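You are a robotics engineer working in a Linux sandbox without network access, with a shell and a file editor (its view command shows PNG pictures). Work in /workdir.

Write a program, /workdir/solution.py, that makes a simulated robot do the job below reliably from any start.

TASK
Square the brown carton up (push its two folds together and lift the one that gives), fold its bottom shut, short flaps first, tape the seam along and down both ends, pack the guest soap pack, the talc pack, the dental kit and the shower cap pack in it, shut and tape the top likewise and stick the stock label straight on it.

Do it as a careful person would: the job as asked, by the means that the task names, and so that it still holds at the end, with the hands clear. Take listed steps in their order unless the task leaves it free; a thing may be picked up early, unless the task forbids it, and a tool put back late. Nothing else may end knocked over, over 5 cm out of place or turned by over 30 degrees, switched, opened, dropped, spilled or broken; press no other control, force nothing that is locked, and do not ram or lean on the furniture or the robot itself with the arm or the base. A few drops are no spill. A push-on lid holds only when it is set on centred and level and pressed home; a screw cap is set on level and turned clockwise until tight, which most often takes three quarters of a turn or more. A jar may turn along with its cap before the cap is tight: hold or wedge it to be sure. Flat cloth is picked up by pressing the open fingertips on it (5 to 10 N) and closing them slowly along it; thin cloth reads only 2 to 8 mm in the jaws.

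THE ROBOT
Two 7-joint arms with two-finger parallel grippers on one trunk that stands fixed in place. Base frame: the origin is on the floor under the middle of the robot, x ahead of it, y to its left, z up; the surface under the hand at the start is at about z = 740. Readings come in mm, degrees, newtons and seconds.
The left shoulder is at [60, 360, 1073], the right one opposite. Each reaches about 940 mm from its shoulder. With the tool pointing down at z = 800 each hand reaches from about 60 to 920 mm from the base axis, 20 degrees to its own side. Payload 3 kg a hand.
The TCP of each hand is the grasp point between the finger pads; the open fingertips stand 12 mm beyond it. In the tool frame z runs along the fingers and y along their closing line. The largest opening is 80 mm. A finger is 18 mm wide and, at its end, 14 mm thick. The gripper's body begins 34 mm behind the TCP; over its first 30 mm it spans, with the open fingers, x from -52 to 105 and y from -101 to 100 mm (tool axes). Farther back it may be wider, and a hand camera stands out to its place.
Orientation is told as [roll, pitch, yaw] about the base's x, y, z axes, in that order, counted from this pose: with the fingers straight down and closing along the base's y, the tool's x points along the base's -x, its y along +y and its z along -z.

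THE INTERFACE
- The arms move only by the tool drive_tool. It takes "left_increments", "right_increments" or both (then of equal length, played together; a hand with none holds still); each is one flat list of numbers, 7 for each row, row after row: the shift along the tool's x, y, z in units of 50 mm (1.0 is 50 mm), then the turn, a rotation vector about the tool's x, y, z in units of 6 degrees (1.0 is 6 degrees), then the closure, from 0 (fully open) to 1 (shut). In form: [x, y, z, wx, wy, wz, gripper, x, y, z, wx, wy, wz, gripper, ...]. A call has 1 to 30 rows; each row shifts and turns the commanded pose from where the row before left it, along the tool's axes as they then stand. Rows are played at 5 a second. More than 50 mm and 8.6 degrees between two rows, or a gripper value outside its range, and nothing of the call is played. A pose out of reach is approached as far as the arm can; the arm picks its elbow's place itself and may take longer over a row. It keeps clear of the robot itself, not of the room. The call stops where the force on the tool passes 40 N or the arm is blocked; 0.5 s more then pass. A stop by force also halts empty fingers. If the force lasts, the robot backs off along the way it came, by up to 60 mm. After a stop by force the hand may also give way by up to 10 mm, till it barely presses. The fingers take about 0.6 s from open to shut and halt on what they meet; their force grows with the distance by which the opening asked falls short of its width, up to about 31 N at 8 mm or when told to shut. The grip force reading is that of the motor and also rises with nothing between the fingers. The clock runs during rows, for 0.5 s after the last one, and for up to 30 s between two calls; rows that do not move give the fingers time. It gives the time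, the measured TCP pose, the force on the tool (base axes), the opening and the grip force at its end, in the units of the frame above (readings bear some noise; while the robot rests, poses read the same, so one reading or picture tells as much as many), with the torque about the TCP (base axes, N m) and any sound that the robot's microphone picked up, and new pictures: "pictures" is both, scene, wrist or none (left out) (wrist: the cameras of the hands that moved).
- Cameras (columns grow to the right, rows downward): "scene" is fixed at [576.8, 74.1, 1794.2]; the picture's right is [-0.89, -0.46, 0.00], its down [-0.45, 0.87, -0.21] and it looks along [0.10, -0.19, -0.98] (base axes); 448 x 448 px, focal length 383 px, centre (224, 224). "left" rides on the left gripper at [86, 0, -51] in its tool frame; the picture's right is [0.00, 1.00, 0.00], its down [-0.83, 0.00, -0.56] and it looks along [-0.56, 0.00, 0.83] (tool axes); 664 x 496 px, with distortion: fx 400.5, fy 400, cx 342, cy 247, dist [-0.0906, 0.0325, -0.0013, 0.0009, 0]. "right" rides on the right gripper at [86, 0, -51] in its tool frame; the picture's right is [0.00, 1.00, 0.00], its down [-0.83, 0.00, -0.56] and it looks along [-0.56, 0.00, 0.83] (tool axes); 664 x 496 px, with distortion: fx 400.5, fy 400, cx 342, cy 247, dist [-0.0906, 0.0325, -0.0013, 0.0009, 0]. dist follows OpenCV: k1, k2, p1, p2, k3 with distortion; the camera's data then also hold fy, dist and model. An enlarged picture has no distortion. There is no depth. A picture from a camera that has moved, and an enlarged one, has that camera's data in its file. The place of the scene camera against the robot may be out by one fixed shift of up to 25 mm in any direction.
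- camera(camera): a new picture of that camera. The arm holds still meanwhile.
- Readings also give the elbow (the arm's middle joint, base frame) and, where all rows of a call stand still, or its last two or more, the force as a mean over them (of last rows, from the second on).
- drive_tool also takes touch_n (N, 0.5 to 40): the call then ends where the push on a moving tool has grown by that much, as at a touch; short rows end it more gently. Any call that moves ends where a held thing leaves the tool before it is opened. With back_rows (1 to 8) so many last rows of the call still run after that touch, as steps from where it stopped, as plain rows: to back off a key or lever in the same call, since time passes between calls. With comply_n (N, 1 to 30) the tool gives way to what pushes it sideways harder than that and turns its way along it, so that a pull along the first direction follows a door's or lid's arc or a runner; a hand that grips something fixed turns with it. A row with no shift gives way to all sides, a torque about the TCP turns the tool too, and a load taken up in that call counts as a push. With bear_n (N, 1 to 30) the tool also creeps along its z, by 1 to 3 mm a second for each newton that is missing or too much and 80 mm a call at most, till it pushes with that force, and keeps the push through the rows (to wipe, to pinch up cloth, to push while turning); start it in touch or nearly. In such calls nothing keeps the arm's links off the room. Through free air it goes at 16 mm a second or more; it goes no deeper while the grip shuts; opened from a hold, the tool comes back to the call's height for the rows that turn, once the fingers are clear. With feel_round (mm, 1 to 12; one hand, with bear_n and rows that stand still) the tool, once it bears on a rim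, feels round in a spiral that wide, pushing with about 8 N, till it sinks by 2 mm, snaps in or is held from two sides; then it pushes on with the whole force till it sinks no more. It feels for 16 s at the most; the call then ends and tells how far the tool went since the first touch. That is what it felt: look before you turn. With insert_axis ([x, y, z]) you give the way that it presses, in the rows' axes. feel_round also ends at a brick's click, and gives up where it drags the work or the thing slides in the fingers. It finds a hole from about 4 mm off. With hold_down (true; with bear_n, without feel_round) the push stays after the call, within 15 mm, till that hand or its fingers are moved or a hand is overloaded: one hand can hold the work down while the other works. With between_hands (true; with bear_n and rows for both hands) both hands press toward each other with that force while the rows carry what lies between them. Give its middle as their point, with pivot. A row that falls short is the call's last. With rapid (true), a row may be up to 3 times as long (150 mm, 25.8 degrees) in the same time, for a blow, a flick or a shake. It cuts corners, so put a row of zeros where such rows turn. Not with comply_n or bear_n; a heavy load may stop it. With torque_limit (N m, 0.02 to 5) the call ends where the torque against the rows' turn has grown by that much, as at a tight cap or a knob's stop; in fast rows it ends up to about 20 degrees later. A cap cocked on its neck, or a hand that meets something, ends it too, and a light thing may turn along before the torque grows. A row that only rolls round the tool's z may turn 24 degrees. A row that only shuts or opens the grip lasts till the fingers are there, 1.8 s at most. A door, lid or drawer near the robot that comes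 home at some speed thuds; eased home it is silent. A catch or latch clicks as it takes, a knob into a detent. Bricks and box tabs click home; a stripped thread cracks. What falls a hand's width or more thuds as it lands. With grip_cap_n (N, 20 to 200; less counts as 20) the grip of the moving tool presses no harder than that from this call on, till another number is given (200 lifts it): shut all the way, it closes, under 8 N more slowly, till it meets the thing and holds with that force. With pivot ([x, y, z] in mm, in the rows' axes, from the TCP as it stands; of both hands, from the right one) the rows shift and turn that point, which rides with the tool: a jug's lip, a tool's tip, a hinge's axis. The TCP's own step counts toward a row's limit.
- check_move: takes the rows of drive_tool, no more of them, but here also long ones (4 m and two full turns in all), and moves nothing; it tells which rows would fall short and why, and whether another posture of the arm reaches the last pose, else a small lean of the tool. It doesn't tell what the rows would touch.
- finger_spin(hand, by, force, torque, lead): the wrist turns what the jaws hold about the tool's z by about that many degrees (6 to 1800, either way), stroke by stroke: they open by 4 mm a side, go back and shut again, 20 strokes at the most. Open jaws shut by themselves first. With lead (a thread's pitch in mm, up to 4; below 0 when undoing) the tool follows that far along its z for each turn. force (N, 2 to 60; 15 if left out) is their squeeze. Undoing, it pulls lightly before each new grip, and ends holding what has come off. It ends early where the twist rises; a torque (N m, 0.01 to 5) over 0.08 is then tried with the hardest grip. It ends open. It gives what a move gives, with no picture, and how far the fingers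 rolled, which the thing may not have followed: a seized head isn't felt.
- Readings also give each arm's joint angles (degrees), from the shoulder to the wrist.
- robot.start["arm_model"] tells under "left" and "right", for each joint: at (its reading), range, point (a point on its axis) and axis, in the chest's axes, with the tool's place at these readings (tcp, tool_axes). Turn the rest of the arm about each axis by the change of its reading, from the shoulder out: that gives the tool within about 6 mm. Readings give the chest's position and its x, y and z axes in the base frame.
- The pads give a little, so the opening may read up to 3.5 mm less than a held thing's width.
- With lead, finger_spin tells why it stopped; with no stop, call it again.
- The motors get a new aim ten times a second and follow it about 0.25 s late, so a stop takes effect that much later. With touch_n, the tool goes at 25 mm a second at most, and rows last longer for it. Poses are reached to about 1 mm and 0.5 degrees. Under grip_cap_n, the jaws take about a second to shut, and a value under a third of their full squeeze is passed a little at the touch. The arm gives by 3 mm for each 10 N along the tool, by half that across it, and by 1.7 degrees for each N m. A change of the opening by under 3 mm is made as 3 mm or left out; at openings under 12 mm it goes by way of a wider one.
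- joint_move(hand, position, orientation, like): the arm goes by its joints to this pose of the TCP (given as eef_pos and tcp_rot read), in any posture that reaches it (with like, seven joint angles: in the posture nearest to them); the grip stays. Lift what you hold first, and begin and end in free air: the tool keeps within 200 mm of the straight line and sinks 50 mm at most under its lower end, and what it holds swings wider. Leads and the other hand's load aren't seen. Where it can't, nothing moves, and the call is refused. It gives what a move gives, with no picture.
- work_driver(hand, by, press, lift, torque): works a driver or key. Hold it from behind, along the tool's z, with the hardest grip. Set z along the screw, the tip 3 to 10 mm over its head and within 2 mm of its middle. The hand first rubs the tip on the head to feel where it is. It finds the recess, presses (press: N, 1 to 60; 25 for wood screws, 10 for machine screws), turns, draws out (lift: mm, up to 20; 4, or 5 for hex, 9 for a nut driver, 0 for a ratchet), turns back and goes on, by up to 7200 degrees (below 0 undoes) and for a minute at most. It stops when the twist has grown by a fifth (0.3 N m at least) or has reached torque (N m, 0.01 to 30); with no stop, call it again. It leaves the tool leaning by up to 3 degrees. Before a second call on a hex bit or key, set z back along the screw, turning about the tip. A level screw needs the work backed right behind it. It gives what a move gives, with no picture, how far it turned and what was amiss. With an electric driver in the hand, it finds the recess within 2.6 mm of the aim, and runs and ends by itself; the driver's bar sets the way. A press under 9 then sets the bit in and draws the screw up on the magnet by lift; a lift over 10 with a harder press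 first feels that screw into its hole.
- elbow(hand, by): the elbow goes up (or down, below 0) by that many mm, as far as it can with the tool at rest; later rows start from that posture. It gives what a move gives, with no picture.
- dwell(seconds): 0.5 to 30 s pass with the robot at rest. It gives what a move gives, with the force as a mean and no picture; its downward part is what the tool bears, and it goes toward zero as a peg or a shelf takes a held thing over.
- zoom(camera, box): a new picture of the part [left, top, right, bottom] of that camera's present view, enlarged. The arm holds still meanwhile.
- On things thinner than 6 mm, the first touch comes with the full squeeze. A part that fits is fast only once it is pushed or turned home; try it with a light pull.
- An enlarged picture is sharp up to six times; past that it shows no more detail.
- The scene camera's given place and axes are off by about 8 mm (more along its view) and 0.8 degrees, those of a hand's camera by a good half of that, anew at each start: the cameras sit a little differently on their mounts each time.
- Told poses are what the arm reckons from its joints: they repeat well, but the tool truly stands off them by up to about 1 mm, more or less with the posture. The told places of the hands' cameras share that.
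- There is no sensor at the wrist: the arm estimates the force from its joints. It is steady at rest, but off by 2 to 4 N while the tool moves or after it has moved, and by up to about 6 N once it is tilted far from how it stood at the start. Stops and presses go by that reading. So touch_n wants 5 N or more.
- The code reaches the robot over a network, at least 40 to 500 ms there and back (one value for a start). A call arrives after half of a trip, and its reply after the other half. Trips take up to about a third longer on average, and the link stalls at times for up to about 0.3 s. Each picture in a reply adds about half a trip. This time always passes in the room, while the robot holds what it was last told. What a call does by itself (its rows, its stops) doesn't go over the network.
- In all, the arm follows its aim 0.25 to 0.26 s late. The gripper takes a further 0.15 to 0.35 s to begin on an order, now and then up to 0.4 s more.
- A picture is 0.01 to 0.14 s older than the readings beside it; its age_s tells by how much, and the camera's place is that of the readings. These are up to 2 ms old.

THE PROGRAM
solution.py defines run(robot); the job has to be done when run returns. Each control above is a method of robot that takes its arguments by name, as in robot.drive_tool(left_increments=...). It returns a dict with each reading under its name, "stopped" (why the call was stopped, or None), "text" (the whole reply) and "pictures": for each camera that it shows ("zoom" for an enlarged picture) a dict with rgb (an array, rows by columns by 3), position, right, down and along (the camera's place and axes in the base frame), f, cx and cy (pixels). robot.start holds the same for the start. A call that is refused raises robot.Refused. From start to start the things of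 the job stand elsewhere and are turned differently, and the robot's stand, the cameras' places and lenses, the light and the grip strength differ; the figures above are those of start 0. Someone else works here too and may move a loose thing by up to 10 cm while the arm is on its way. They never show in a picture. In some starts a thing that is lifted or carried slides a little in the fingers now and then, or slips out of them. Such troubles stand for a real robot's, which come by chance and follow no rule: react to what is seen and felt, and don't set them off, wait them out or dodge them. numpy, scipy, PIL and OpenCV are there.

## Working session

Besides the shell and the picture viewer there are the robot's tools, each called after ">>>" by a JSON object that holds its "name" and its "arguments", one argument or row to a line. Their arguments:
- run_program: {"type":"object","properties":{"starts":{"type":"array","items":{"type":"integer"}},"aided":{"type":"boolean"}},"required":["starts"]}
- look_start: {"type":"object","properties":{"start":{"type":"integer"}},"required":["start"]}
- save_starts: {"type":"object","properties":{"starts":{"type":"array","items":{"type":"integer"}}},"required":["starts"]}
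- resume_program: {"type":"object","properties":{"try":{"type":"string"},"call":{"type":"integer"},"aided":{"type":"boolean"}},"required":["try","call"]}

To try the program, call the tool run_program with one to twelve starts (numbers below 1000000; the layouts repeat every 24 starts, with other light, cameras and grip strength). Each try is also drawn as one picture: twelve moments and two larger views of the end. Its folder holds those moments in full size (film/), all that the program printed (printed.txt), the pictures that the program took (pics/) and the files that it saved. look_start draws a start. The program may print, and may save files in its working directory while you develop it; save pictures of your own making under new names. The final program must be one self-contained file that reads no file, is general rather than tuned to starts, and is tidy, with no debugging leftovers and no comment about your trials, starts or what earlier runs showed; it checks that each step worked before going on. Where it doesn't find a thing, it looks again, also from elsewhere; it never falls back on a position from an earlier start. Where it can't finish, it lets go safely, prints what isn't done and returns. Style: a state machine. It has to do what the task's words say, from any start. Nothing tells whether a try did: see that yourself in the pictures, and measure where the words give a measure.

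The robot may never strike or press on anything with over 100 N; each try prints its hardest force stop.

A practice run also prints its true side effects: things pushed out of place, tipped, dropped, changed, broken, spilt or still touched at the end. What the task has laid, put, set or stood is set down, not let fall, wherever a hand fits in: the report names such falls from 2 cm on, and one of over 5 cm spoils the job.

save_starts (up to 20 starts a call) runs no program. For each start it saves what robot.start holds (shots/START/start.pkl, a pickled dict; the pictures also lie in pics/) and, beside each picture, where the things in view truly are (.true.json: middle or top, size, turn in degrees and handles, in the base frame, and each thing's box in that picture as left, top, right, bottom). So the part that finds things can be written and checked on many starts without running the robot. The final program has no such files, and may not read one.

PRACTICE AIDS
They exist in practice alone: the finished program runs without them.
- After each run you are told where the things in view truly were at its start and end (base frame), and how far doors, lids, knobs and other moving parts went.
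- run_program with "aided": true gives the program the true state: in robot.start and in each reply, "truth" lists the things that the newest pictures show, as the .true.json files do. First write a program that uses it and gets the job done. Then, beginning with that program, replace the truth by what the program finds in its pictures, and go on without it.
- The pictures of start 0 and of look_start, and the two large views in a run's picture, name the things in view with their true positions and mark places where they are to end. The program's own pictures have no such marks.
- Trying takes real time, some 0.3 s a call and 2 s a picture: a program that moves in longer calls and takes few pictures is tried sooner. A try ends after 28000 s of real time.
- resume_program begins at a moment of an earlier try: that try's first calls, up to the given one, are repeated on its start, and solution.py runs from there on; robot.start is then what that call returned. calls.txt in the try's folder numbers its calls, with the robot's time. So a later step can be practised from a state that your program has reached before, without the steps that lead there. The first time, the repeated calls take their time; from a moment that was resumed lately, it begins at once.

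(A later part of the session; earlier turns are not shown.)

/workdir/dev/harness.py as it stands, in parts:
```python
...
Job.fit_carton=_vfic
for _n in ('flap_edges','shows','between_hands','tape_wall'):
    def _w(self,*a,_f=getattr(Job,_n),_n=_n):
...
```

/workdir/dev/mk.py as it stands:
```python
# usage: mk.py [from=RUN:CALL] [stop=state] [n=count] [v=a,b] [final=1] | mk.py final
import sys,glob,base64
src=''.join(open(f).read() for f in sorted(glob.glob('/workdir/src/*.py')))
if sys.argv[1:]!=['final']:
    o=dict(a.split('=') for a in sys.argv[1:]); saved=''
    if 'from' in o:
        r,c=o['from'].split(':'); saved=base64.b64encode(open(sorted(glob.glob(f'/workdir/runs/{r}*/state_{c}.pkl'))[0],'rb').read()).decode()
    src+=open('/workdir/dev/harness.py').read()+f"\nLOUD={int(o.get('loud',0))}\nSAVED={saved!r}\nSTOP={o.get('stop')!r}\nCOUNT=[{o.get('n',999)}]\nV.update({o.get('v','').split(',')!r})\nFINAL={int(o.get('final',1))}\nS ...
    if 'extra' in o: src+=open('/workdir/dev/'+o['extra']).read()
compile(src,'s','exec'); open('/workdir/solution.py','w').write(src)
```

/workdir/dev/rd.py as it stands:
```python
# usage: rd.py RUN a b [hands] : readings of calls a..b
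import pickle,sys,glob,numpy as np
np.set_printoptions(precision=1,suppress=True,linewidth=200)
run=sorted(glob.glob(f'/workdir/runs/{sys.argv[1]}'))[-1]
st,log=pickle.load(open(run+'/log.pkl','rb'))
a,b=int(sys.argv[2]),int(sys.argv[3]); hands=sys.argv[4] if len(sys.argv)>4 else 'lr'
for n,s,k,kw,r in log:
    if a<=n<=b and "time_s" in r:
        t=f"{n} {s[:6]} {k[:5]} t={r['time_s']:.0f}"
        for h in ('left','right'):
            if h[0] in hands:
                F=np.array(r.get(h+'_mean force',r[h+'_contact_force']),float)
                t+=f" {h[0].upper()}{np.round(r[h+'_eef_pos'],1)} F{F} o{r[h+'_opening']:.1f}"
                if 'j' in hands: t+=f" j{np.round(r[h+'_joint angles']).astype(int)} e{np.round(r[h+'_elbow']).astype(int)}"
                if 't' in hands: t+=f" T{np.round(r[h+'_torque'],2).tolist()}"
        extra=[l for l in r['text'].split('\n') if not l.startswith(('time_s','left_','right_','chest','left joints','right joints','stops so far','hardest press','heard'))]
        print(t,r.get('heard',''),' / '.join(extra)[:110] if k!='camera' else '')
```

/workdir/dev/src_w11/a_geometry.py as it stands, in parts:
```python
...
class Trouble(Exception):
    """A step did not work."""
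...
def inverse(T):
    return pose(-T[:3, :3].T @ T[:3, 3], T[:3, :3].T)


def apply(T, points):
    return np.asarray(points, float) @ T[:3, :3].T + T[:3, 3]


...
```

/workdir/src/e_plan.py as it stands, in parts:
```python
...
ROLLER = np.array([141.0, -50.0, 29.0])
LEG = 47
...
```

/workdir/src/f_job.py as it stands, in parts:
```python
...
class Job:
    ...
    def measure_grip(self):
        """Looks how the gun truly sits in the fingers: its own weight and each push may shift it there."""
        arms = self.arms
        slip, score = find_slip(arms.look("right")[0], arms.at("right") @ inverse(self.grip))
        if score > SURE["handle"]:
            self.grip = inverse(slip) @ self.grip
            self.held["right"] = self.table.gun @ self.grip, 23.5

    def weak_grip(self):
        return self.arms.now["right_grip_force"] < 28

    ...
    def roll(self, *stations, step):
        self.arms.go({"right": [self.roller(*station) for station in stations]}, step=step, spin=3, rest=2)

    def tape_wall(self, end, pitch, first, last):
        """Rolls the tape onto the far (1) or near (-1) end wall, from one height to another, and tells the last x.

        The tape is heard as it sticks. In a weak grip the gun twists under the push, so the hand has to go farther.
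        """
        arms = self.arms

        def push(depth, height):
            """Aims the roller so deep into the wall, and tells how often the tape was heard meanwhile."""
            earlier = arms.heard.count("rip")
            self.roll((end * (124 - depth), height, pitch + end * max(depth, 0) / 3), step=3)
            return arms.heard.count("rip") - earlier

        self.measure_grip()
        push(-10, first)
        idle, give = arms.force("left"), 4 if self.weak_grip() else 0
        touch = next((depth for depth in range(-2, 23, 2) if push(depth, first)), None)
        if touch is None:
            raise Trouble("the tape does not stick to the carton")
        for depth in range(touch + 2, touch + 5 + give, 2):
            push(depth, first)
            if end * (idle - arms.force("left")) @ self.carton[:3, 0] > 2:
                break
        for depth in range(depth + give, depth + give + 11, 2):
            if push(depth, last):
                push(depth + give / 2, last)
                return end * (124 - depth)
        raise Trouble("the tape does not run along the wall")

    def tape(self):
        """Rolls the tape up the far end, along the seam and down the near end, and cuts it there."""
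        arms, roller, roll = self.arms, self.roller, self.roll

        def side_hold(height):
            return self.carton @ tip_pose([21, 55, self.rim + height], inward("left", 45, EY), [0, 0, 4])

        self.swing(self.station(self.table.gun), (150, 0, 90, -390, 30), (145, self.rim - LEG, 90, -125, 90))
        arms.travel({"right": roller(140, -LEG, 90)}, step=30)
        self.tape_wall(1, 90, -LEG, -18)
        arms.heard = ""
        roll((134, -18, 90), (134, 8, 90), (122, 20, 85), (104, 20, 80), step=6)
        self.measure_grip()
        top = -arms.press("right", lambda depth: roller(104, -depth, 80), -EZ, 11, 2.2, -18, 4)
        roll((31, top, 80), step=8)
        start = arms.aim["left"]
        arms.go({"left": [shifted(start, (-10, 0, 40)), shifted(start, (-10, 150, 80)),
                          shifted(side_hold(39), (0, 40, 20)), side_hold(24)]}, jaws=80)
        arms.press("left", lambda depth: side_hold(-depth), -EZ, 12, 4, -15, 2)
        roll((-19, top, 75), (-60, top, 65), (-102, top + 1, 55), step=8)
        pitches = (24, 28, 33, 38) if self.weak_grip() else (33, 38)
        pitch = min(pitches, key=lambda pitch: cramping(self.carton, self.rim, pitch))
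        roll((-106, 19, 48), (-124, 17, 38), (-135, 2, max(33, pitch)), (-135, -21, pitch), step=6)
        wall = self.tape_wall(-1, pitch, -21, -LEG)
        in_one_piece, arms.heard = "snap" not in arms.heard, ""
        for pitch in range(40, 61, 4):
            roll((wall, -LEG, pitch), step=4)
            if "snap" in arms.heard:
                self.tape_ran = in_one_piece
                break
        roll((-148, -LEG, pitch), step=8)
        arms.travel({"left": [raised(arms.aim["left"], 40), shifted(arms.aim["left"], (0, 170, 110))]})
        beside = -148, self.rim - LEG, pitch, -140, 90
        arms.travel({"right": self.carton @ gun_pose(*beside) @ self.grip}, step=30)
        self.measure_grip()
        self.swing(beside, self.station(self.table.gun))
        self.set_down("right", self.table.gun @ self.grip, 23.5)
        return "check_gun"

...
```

```bash
cd /workdir; cat runs/091_start10/log.txt | head -40; python3 dev/rd.py 091_start10 190 228 rt
```

```text
[take_gun 160]  gun [ 816. -560.] 35 s=0.80[tape 169] slip 5.9 roller [ -2.2   0.  -17. ] s=0.67 true c[ 1.  0. 27.] h[-93. -17.  29.] tape_wall=108.000 slip -2.7 roller [0.4 0.  7.2] s=0.75 true c[ 3. -0. 28.] h[-90. -18.  29.] slip 0.1 roller [-0.   0.  -1.1] s=0.84 true c[ 3. -0. 29.] h[-91. -18.  29.] tape_wall=-118.000 slip -1.3 roller [0.2 0.  3.5] s=0.73 true c[ 3. -2. 29.] h[-91. -15.  28.][check_gun 223]  gun [ 822. -559.] 35 s=0.81[check_tape 225]  fits 0.50 0.50  C [ 636. -142.] 0 s=0.50 a=90 e=[-3.2  3.2] 0.0 W=87.8 B[90 90 90 90] T[. . 2 0] t90
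[fold_long 228][take_gun 244]  gun [ 822. -559.] 35 s=0.80[tape 253] slip 6.1 roller [ -2.2   0.  -18.2] s=0.66 true c[ 1. -0. 29.] h[-93. -17.  28.] tape_wall=114.000 slip -2.3 roller [0.3 0.  7. ] s=0.74 true c[ 2. -0. 28.] h[-91. -17.  28.] slip 0.1 roller [-0.   0.  -1.2] s=0.83 true c[ 2. -0. 29.] h[-92. -17.  29.] tape_wall=-116.000 slip -1.4 roller [0.2 0.  4.6] s=0.69 true c[ 2. -2. 28.] h[-91. -13.  28.][check_gun 304]  gun [ 826. -558.] 35 s=0.81[check_tape 306]  fits 0.53 0.53  C [ 637. -141.] 1 s=0.53 a=90 e=[-2.5  4. ] 0.6 W=87.8 B[90 90 90 90] T[. . 1 1] t90
[fold_long 309][take_gun 325]  gun [ 826. -557.] 35 s=0.81[tape 334] slip 2.8 roller [-0.8  0.  -8.2] s=0.67 true c[-0. -1. 28.] h[-94. -18.  28.] tape_wall=112.000 slip -3.1 roller [0.4 0.  9.3] s=0.75 true c[ 2.  0. 28.] h[-91. -17.  29.] slip 0.2 roller [-0.  0. -1.] s=0.84 true c[ 2.  0. 29.] h[-91. -17.  28.] tape_wall=-116.000 slip -1.5 roller [0.2 0.  4.7] s=0.68 true c[ 3. -3. 28.] h[-92. -14.  28.]STOP at check_gun 386
END 386 881.7
W=87.8 B[90 90 90 90] T[. . 1 .] t90
190 tape drive t=479 R[ 669.8 -149.8 1104.9] F[ 2.9 -1.1  8.9] o22.0 T[-0.1, 0.0, 0.25] rip, rip 
191 tape drive t=483 R[ 669.3 -149.6 1104.9] F[ 1.6 -0.4 11.6] o22.0 T[-0.24, -0.03, 0.13]  
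192 tape drive t=485 R[ 669.5 -149.6 1104.9] F[ 1.3 -0.8 12.1] o22.0 T[-0.31, -0.04, 0.07]  
193 tape drive t=486 R[ 669.5 -149.6 1104.9] F[ 1.3 -0.8 12. ] o22.0 T[-0.29, -0.03, 0.07]  
194 tape drive t=488 R[ 669.4 -149.6 1104.9] F[ 1.4 -0.7 11.7] o22.0 T[-0.29, -0.04, 0.08]  
195 tape drive t=489 R[ 669.5 -149.5 1104.8] F[ 1.5 -0.8 11.3] o22.0 T[-0.29, -0.08, 0.09]  
196 tape drive t=490 R[ 669.5 -149.5 1104.8] F[ 1.6 -0.8 11.2] o22.0 T[-0.32, -0.08, 0.07]  
197 tape drive t=491 R[ 669.5 -149.5 1104.8] F[ 1.5 -0.8 11.2] o22.0 T[-0.28, -0.08, 0.09]  
198 tape drive t=493 R[ 669.4 -149.5 1104.8] F[ 1.5 -0.8 11.1] o22.0 T[-0.31, -0.08, 0.09]  
199 tape drive t=499 R[ 463.7 -148.4 1087.8] F[ 1.  -1.8  2.3] o22.0 T[-0.19, -0.25, 0.08] rip, rip, rip, rip 
200 tape drive t=505 R[ 360.3 -148.1  996.4] F[ 0.5  1.2 -2.1] o22.0 T[-0.33, 0.29, 0.21]  
202 tape drive t=507 R[ 361.2 -148.7  996.4] F[ 0.1  1.3 -1.8] o22.0 T[-0.36, 0.28, 0.09]  
203 tape drive t=509 R[ 368.8 -148.7  996.2] F[-1.4 -1.3 -2.9] o22.0 T[-0.26, 0.49, 0.1]  
204 tape drive t=510 R[ 369.7 -148.3  995.9] F[-4.4 -1.2 -1.1] o22.0 T[-0.33, 0.56, 0.04] rip 
205 tape drive t=511 R[ 371.3 -148.2  994. ] F[-5.7 -0.8 -0.9] o22.0 T[-0.35, 0.55, -0.05]  
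206 tape drive t=514 R[ 372.6 -148.1  965.5] F[-5.   0.6 -1.4] o22.6 T[-0.19, 0.69, -0.04] rip 
207 tape drive t=516 R[ 373.7 -148.   963.7] F[-5.  -1.2 -1.3] o22.9 T[-0.21, 0.59, 0.02]  
208 tape drive t=520 R[ 410.1 -148.9 1005.7] F[ 0.5 -0.5 -3.2] o23.2 T[-0.27, 0.24, 0.04]  
209 tape drive t=521 R[ 420.1 -149.  1012.6] F[-0.7  0.5 -3.7] o23.2 T[-0.16, 0.17, -0.1]  
210 tape drive t=523 R[ 429.7 -149.1 1019.2] F[-0.7 -0.8 -3.4] o23.2 T[-0.18, 0.15, -0.06]  
211 tape drive t=524 R[ 440.  -149.3 1024.9] F[ 0.6 -0.6 -3.4] o23.2 T[-0.07, 0.25, 0.05]  
212 tape drive t=526 R[ 450.6 -149.7 1029.8] F[-0.4 -1.7 -2.1] o22.9 T[-0.29, 0.3, 0.07]  
213 tape drive t=528 R[ 460.8 -148.7 1035. ] F[-6.5 -0.9  0.1] o22.9 T[-0.03, 0.52, -0.16]  
214 tape drive t=530 R[ 432.  -149.  1034.2] F[ 0.4 -0.6 -3.4] o22.9 T[-0.03, 0.16, 0.17]  
215 tape drive t=532 R[ 432.3 -148.6 1034.1] F[ 1.6 -1.8 -1.6] o22.9 T[-0.34, 0.13, 0.14]  
216 tape drive t=534 R[ 431.4 -289.9 1034.4] F[ 0.  -0.5 -4.7] o22.9 T[-0.02, 0.24, -0.03] snap 
218 tape drive t=541 R[ 785.1 -572.4  792. ] F[ 0.9 -0.8 -2.5] o22.0 T[-0.1, -0.05, -0.11]  
219 tape drive t=542 R[ 802.9 -588.6  789. ] F[ 0.2 -1.2 -2.6] o22.0 T[-0.08, 0.14, 0.0]  
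220 tape drive t=543 R[ 804.8 -590.3  793.9] F[ 0.9 -0.3 -2.7] o22.0 T[-0.23, 0.3, -0.08]  
221 tape drive t=545 R[ 805.5 -590.9  772.7] F[ 1.2 -2.8  2.8] o22.0 T[0.11, -0.1, 0.02]  
222 tape drive t=547 R[ 805.6 -590.8  772.7] F[ 1.1 -2.2 -0. ] o49.9 T[0.06, 0.1, -0.04]  
223 tape drive t=549 R[ 804.5 -590.5  833.2] F[ 2.  -1.5 -1.2] o49.9 T[0.06, 0.24, -0.08]  
224 check_ drive t=552 R[ 766.  -559.4  989.6] F[ 2.1 -1.  -1.1] o80.0 T[0.0, 0.2, -0.08]  
226 check_ drive t=556 R[ 633.2 -352.7 1056. ] F[ 1.7 -1.1 -0.5] o80.0 T[0.04, 0.1, -0.14]  
```

```bash
cd /workdir; python3 - <<'E'
p='src/f_job.py'; s=open(p).read()
s=s.replace('''        """Rolls the tape onto the far (1) or near (-1) end wall, from one height to another, and tells the last x.
''','''        """Rolls the tape onto the far (1) or near (-1) end wall, from one height to another.
''')
s=s.replace('''                push(depth + give / 2, last)
                return end * (124 - depth)
        raise Trouble("the tape does not run along the wall")
''','''                push(depth + give / 2, last)
                return
        raise Trouble("the tape does not run along the wall")

    def cut_tape(self):
        """Tips the gun about its roller till the blade meets the near wall, draws it back and tells its pitch."""
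        arms = self.arms
        self.measure_grip()
        x, _, z = apply(inverse(self.carton) @ arms.aim["right"] @ inverse(self.grip), ROLLER)
        arms.heard = ""
        for pitch in range(40, 61, 4):
            x += 0.7 if self.weak_grip() else 0
            self.roll((x, z - self.rim, pitch), step=4)
            if "snap" in arms.heard:
                break
        self.roll((-148, -LEG, pitch), step=8)
        return pitch
''')
s=s.replace('''        wall = self.tape_wall(-1, pitch, -21, -LEG)
        in_one_piece, arms.heard = "snap" not in arms.heard, ""
        for pitch in range(40, 61, 4):
            roll((wall, -LEG, pitch), step=4)
            if "snap" in arms.heard:
                self.tape_ran = in_one_piece
                break
        roll((-148, -LEG, pitch), step=8)
''','''        self.tape_wall(-1, pitch, -21, -LEG)
        self.tape_ran = "snap" not in arms.heard
        pitch = self.cut_tape()
''')
open(p,'w').write(s)
p='dev/harness.py'; s=open(p).read()
s=s.replace("for _n in ('flap_edges','shows','between_hands','tape_wall'):","for _n in ('flap_edges','shows','between_hands','cut_tape'):")
open(p,'w').write(s)
E
python3 dev/mk.py from=080_start10:160 n=4; cat dev/rips.py
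```

```text
import pickle,sys,glob,numpy as np
for run in sys.argv[1:]:
    st,log=pickle.load(open(f'/workdir/runs/{run}/log.pkl','rb')); s='';last=None
    for n,stt,k,kw,r in log:
        if stt=='tape':
            if last!='tape': s+=f'\n{run[4:]} {n}: '
            h=r.get('heard','') or ''
            s+=('S' if 'snap' in h else 'r' if 'rip' in h else '.')
        last=stt
    print(s,end='')
```

>>> {"name": "resume_program", "arguments": {
  "try": "080_start10",
  "call": 160,
  "aided": true
}}

```text
start 10: the program ran to its end; ended at 552 s after 66 calls; force stops 0; side effects: none; picture: runs/092_start10/film.png
truly, at the start (base frame, mm): brown carton middle [661.0, -234.0, 742.0], turned -55.0 degrees; guest soap pack middle [592.0, -32.0, 756.0], turned -85.0 degrees; brown carton inside top [625.0, -259.0, 818.0], turned -55.0 degrees; talc pack middle [775.0, 177.0, 757.0], turned -136.0 degrees; dental kit middle [729.0, -5.0, 754.0], turned -152.0 degrees; shower cap pack middle [671.0, 158.0, 754.0], turned 59.0 degrees; stock label middle [864.0, -8.0, 815.0], turned -92.0 degrees; brown carton left bottom flap middle [572.0, -254.0, 748.0], turned to 0.0 degrees (shut 90.0, open 0.0); brown carton front bottom flap middle [588.0, -285.0, 742.0], turned to 0.0 degrees (shut 90.0, open 0.0); brown carton left wall middle [641.0, -205.0, 748.0], turned to 2.0 degrees (shut 90.0, open 0.0); brown carton back bottom flap middle [674.0, -408.0, 751.0], turned to 0.0 degrees (shut 90.0, open 0.0); label feeder middle [890.0, -9.0, 777.0], turned -92.0 degrees; brown carton left top flap middle [711.0, -157.0, 748.0], turned to 0.0 degrees (shut 90.0, open 0.0); brown carton back wall middle [747.0, -357.0, 751.0], turned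 to 178.0 degrees (shut 90.0, open 0.0); brown carton front top flap middle [734.0, -183.0, 742.0], turned to 0.0 degrees (shut 90.0, open 0.0)
truly, at the end (base frame, mm): brown carton middle [642.0, -69.0, 866.0], turned 180.0 degrees; guest soap pack middle [592.0, 220.0, 756.0], turned -120.0 degrees; brown carton inside top [642.0, -146.0, 911.0], turned 180.0 degrees; talc pack middle [775.0, 177.0, 757.0], turned -136.0 degrees; dental kit middle [752.0, 280.0, 754.0], turned -151.0 degrees; shower cap pack middle [671.0, 158.0, 754.0], turned 59.0 degrees; stock label middle [864.0, -8.0, 815.0], turned -92.0 degrees; brown carton front bottom flap middle [642.0, -107.0, 917.0], turned to 90.3 degrees (shut 90.0, open 0.0); brown carton back bottom flap middle [636.0, -184.0, 917.0], turned to 90.1 degrees (shut 90.0, open 0.0); brown carton back wall middle [636.0, -222.0, 866.0], turned to 92.2 degrees (shut 90.0, open 0.0); brown carton right bottom flap middle [565.0, -147.0, 913.0], turned to 90.0 degrees (shut 90.0, open 0.0); brown carton left bottom flap middle [713.0, -144.0, 913.0], turned to 90.0 degrees (shut 90.0, open 0.0); brown carton right wall middle [527.0, -145.0, 866.0], turned to 87.8 degrees (shut 90.0, open 0.0); brown carton left wall middle [751.0, -146.0, 866.0], turned to 87.8 degrees (shut 90.0, open 0.0); brown carton front top flap middle [642.0, -69.0, 778.0], turned to 1.1 degrees (shut 90.0, open 0.0); brown carton back top flap middle [636.0, -222.0, 778.0], turned to 0.4 degrees (shut 90.0, open 0.0)
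truly, parts that move: brown carton left bottom flap turns from 90 (shut) to 0 (open) degrees: 0 at the start, 0 to 90 on the way, 90 at the end; brown carton front bottom flap turns from 90 (shut) to 0 (open) degrees: 0 at the start, 0 to 90.3 on the way, 90.3 at the end; brown carton left wall turns from 90 (shut) to 0 (open) degrees: 2 at the start, 2 to 87.8 on the way, 87.8 at the end; brown carton back bottom flap turns from 90 (shut) to 0 (open) degrees: 0 at the start, 0 to 90.3 on the way, 90.1 at the end; brown carton left top flap turns from 90 (shut) to 0 (open) degrees: 0 at the start, 0 to 0 on the way, 0 at the end; brown carton back wall turns from 90 (shut) to 0 (open) degrees: 178 at the start, 92.2 to 178 on the way, 92.2 at the end; brown carton front top flap turns from 90 (shut) to 0 (open) degrees: 0 at the start, 0 to 1.1 on the way, 1.1 at the end; brown carton right bottom flap turns from 90 (shut) to 0 (open) degrees: 89.9 at the start, 89.9 to 90 on the way, 90 at the end
STOP at flip 225
END 225 550.4
```

```bash
cd /workdir; cat runs/092_start10/log.txt | head -40; python3 dev/rd.py 092_start10 200 218 r
```

```text
[take_gun 160]  gun [ 816. -560.] 35 s=0.80[tape 169] slip 6.4 roller [ -2.4   0.  -20.1] s=0.67 true c[ 1. -0. 28.] h[-93. -17.  29.] slip -3.2 roller [0.4 0.  9.2] s=0.75 true c[ 3.  1. 28.] h[-90. -18.  28.] slip 0.0 roller [-0.   0.  -0.6] s=0.84 true c[ 3.  0. 28.] h[-90. -17.  29.] slip -1.8 roller [0.3 0.  6.6] s=0.83 true c[ 3. -2. 27.] h[-91. -15.  29.] cut_tape=48.000 slip 0.2 roller [-0.   0.  -1.6] s=0.80 true c[ 3. -2. 29.] h[-90. -13.  28.][check_gun 220]  gun [ 820. -557.] 35 s=0.81[check_tape 222]  fits 0.52 0.52  C [ 636. -143.] -0 s=0.52 a=90 e=[-3.2  3.4] -0.3 W=87.8 B[90 90 90 90] T[. . 1 0] t90
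 shows=1.000STOP at flip 225
END 225 550.4
W=87.8 B[90 90 90 90] T[. . 1 0] t90
200 tape drive t=505 R[ 360.5 -145.2  996. ] F[ 0.4  0.5 -2.1] o22.0  
202 tape drive t=507 R[ 361.7 -145.7  996.3] F[ 0.3  0.5 -2.6] o22.0  
203 tape drive t=509 R[ 368.4 -145.8  996.7] F[-1.5 -1.2 -3.4] o22.0 rip 
204 tape drive t=510 R[ 370.4 -146.   996.2] F[-4.5 -1.1 -1.6] o22.0  
205 tape drive t=513 R[ 371.6 -145.6  967.7] F[-5.5 -0.1 -2.4] o22.3 rip 
206 tape drive t=514 R[ 372.9 -145.5  966.1] F[-5.5  0.8 -1.9] o22.6  
208 tape drive t=519 R[ 410.3 -145.5 1005.3] F[-1.1 -0.1 -4. ] o22.9  
209 tape drive t=520 R[ 420.5 -145.6 1012.8] F[-1.  -0.4 -4. ] o22.9  
210 tape drive t=522 R[ 430.9 -145.9 1019.2] F[-1.3 -1.9 -4. ] o22.9 snap 
211 tape drive t=524 R[ 399.6 -144.9 1019.3] F[ 1.1 -0.7 -2.8] o22.9  
212 tape drive t=526 R[ 399.9 -145.3 1019.4] F[ 0.6 -1.3 -1.7] o22.9  
213 tape drive t=528 R[ 397.  -285.6 1018.2] F[ 1.  -0.2 -2. ] o22.9  
215 tape drive t=536 R[ 785.7 -575.5  794.7] F[-1.  -1.6 -3. ] o22.0  
216 tape drive t=537 R[ 804.7 -590.7  791.5] F[ 0.6 -1.4 -3.5] o22.0  
217 tape drive t=538 R[ 803.5 -589.4  794.4] F[ 1.5  0.4 -4.9] o22.0  
218 tape drive t=540 R[ 804.7 -589.8  773.8] F[ 0.2 -1.2 -0.2] o22.0  stopped in row 7 (right hand): the force on the tool changed by as much as was asked; the commanded pose now l
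```

```bash
cd /workdir; rm -rf dev/src_w14; cp -r src dev/src_w14; python3 dev/mk.py; df -h /workdir | tail -1
```

```text
/dev/vda        252G  3.7G   78G   5% /
```

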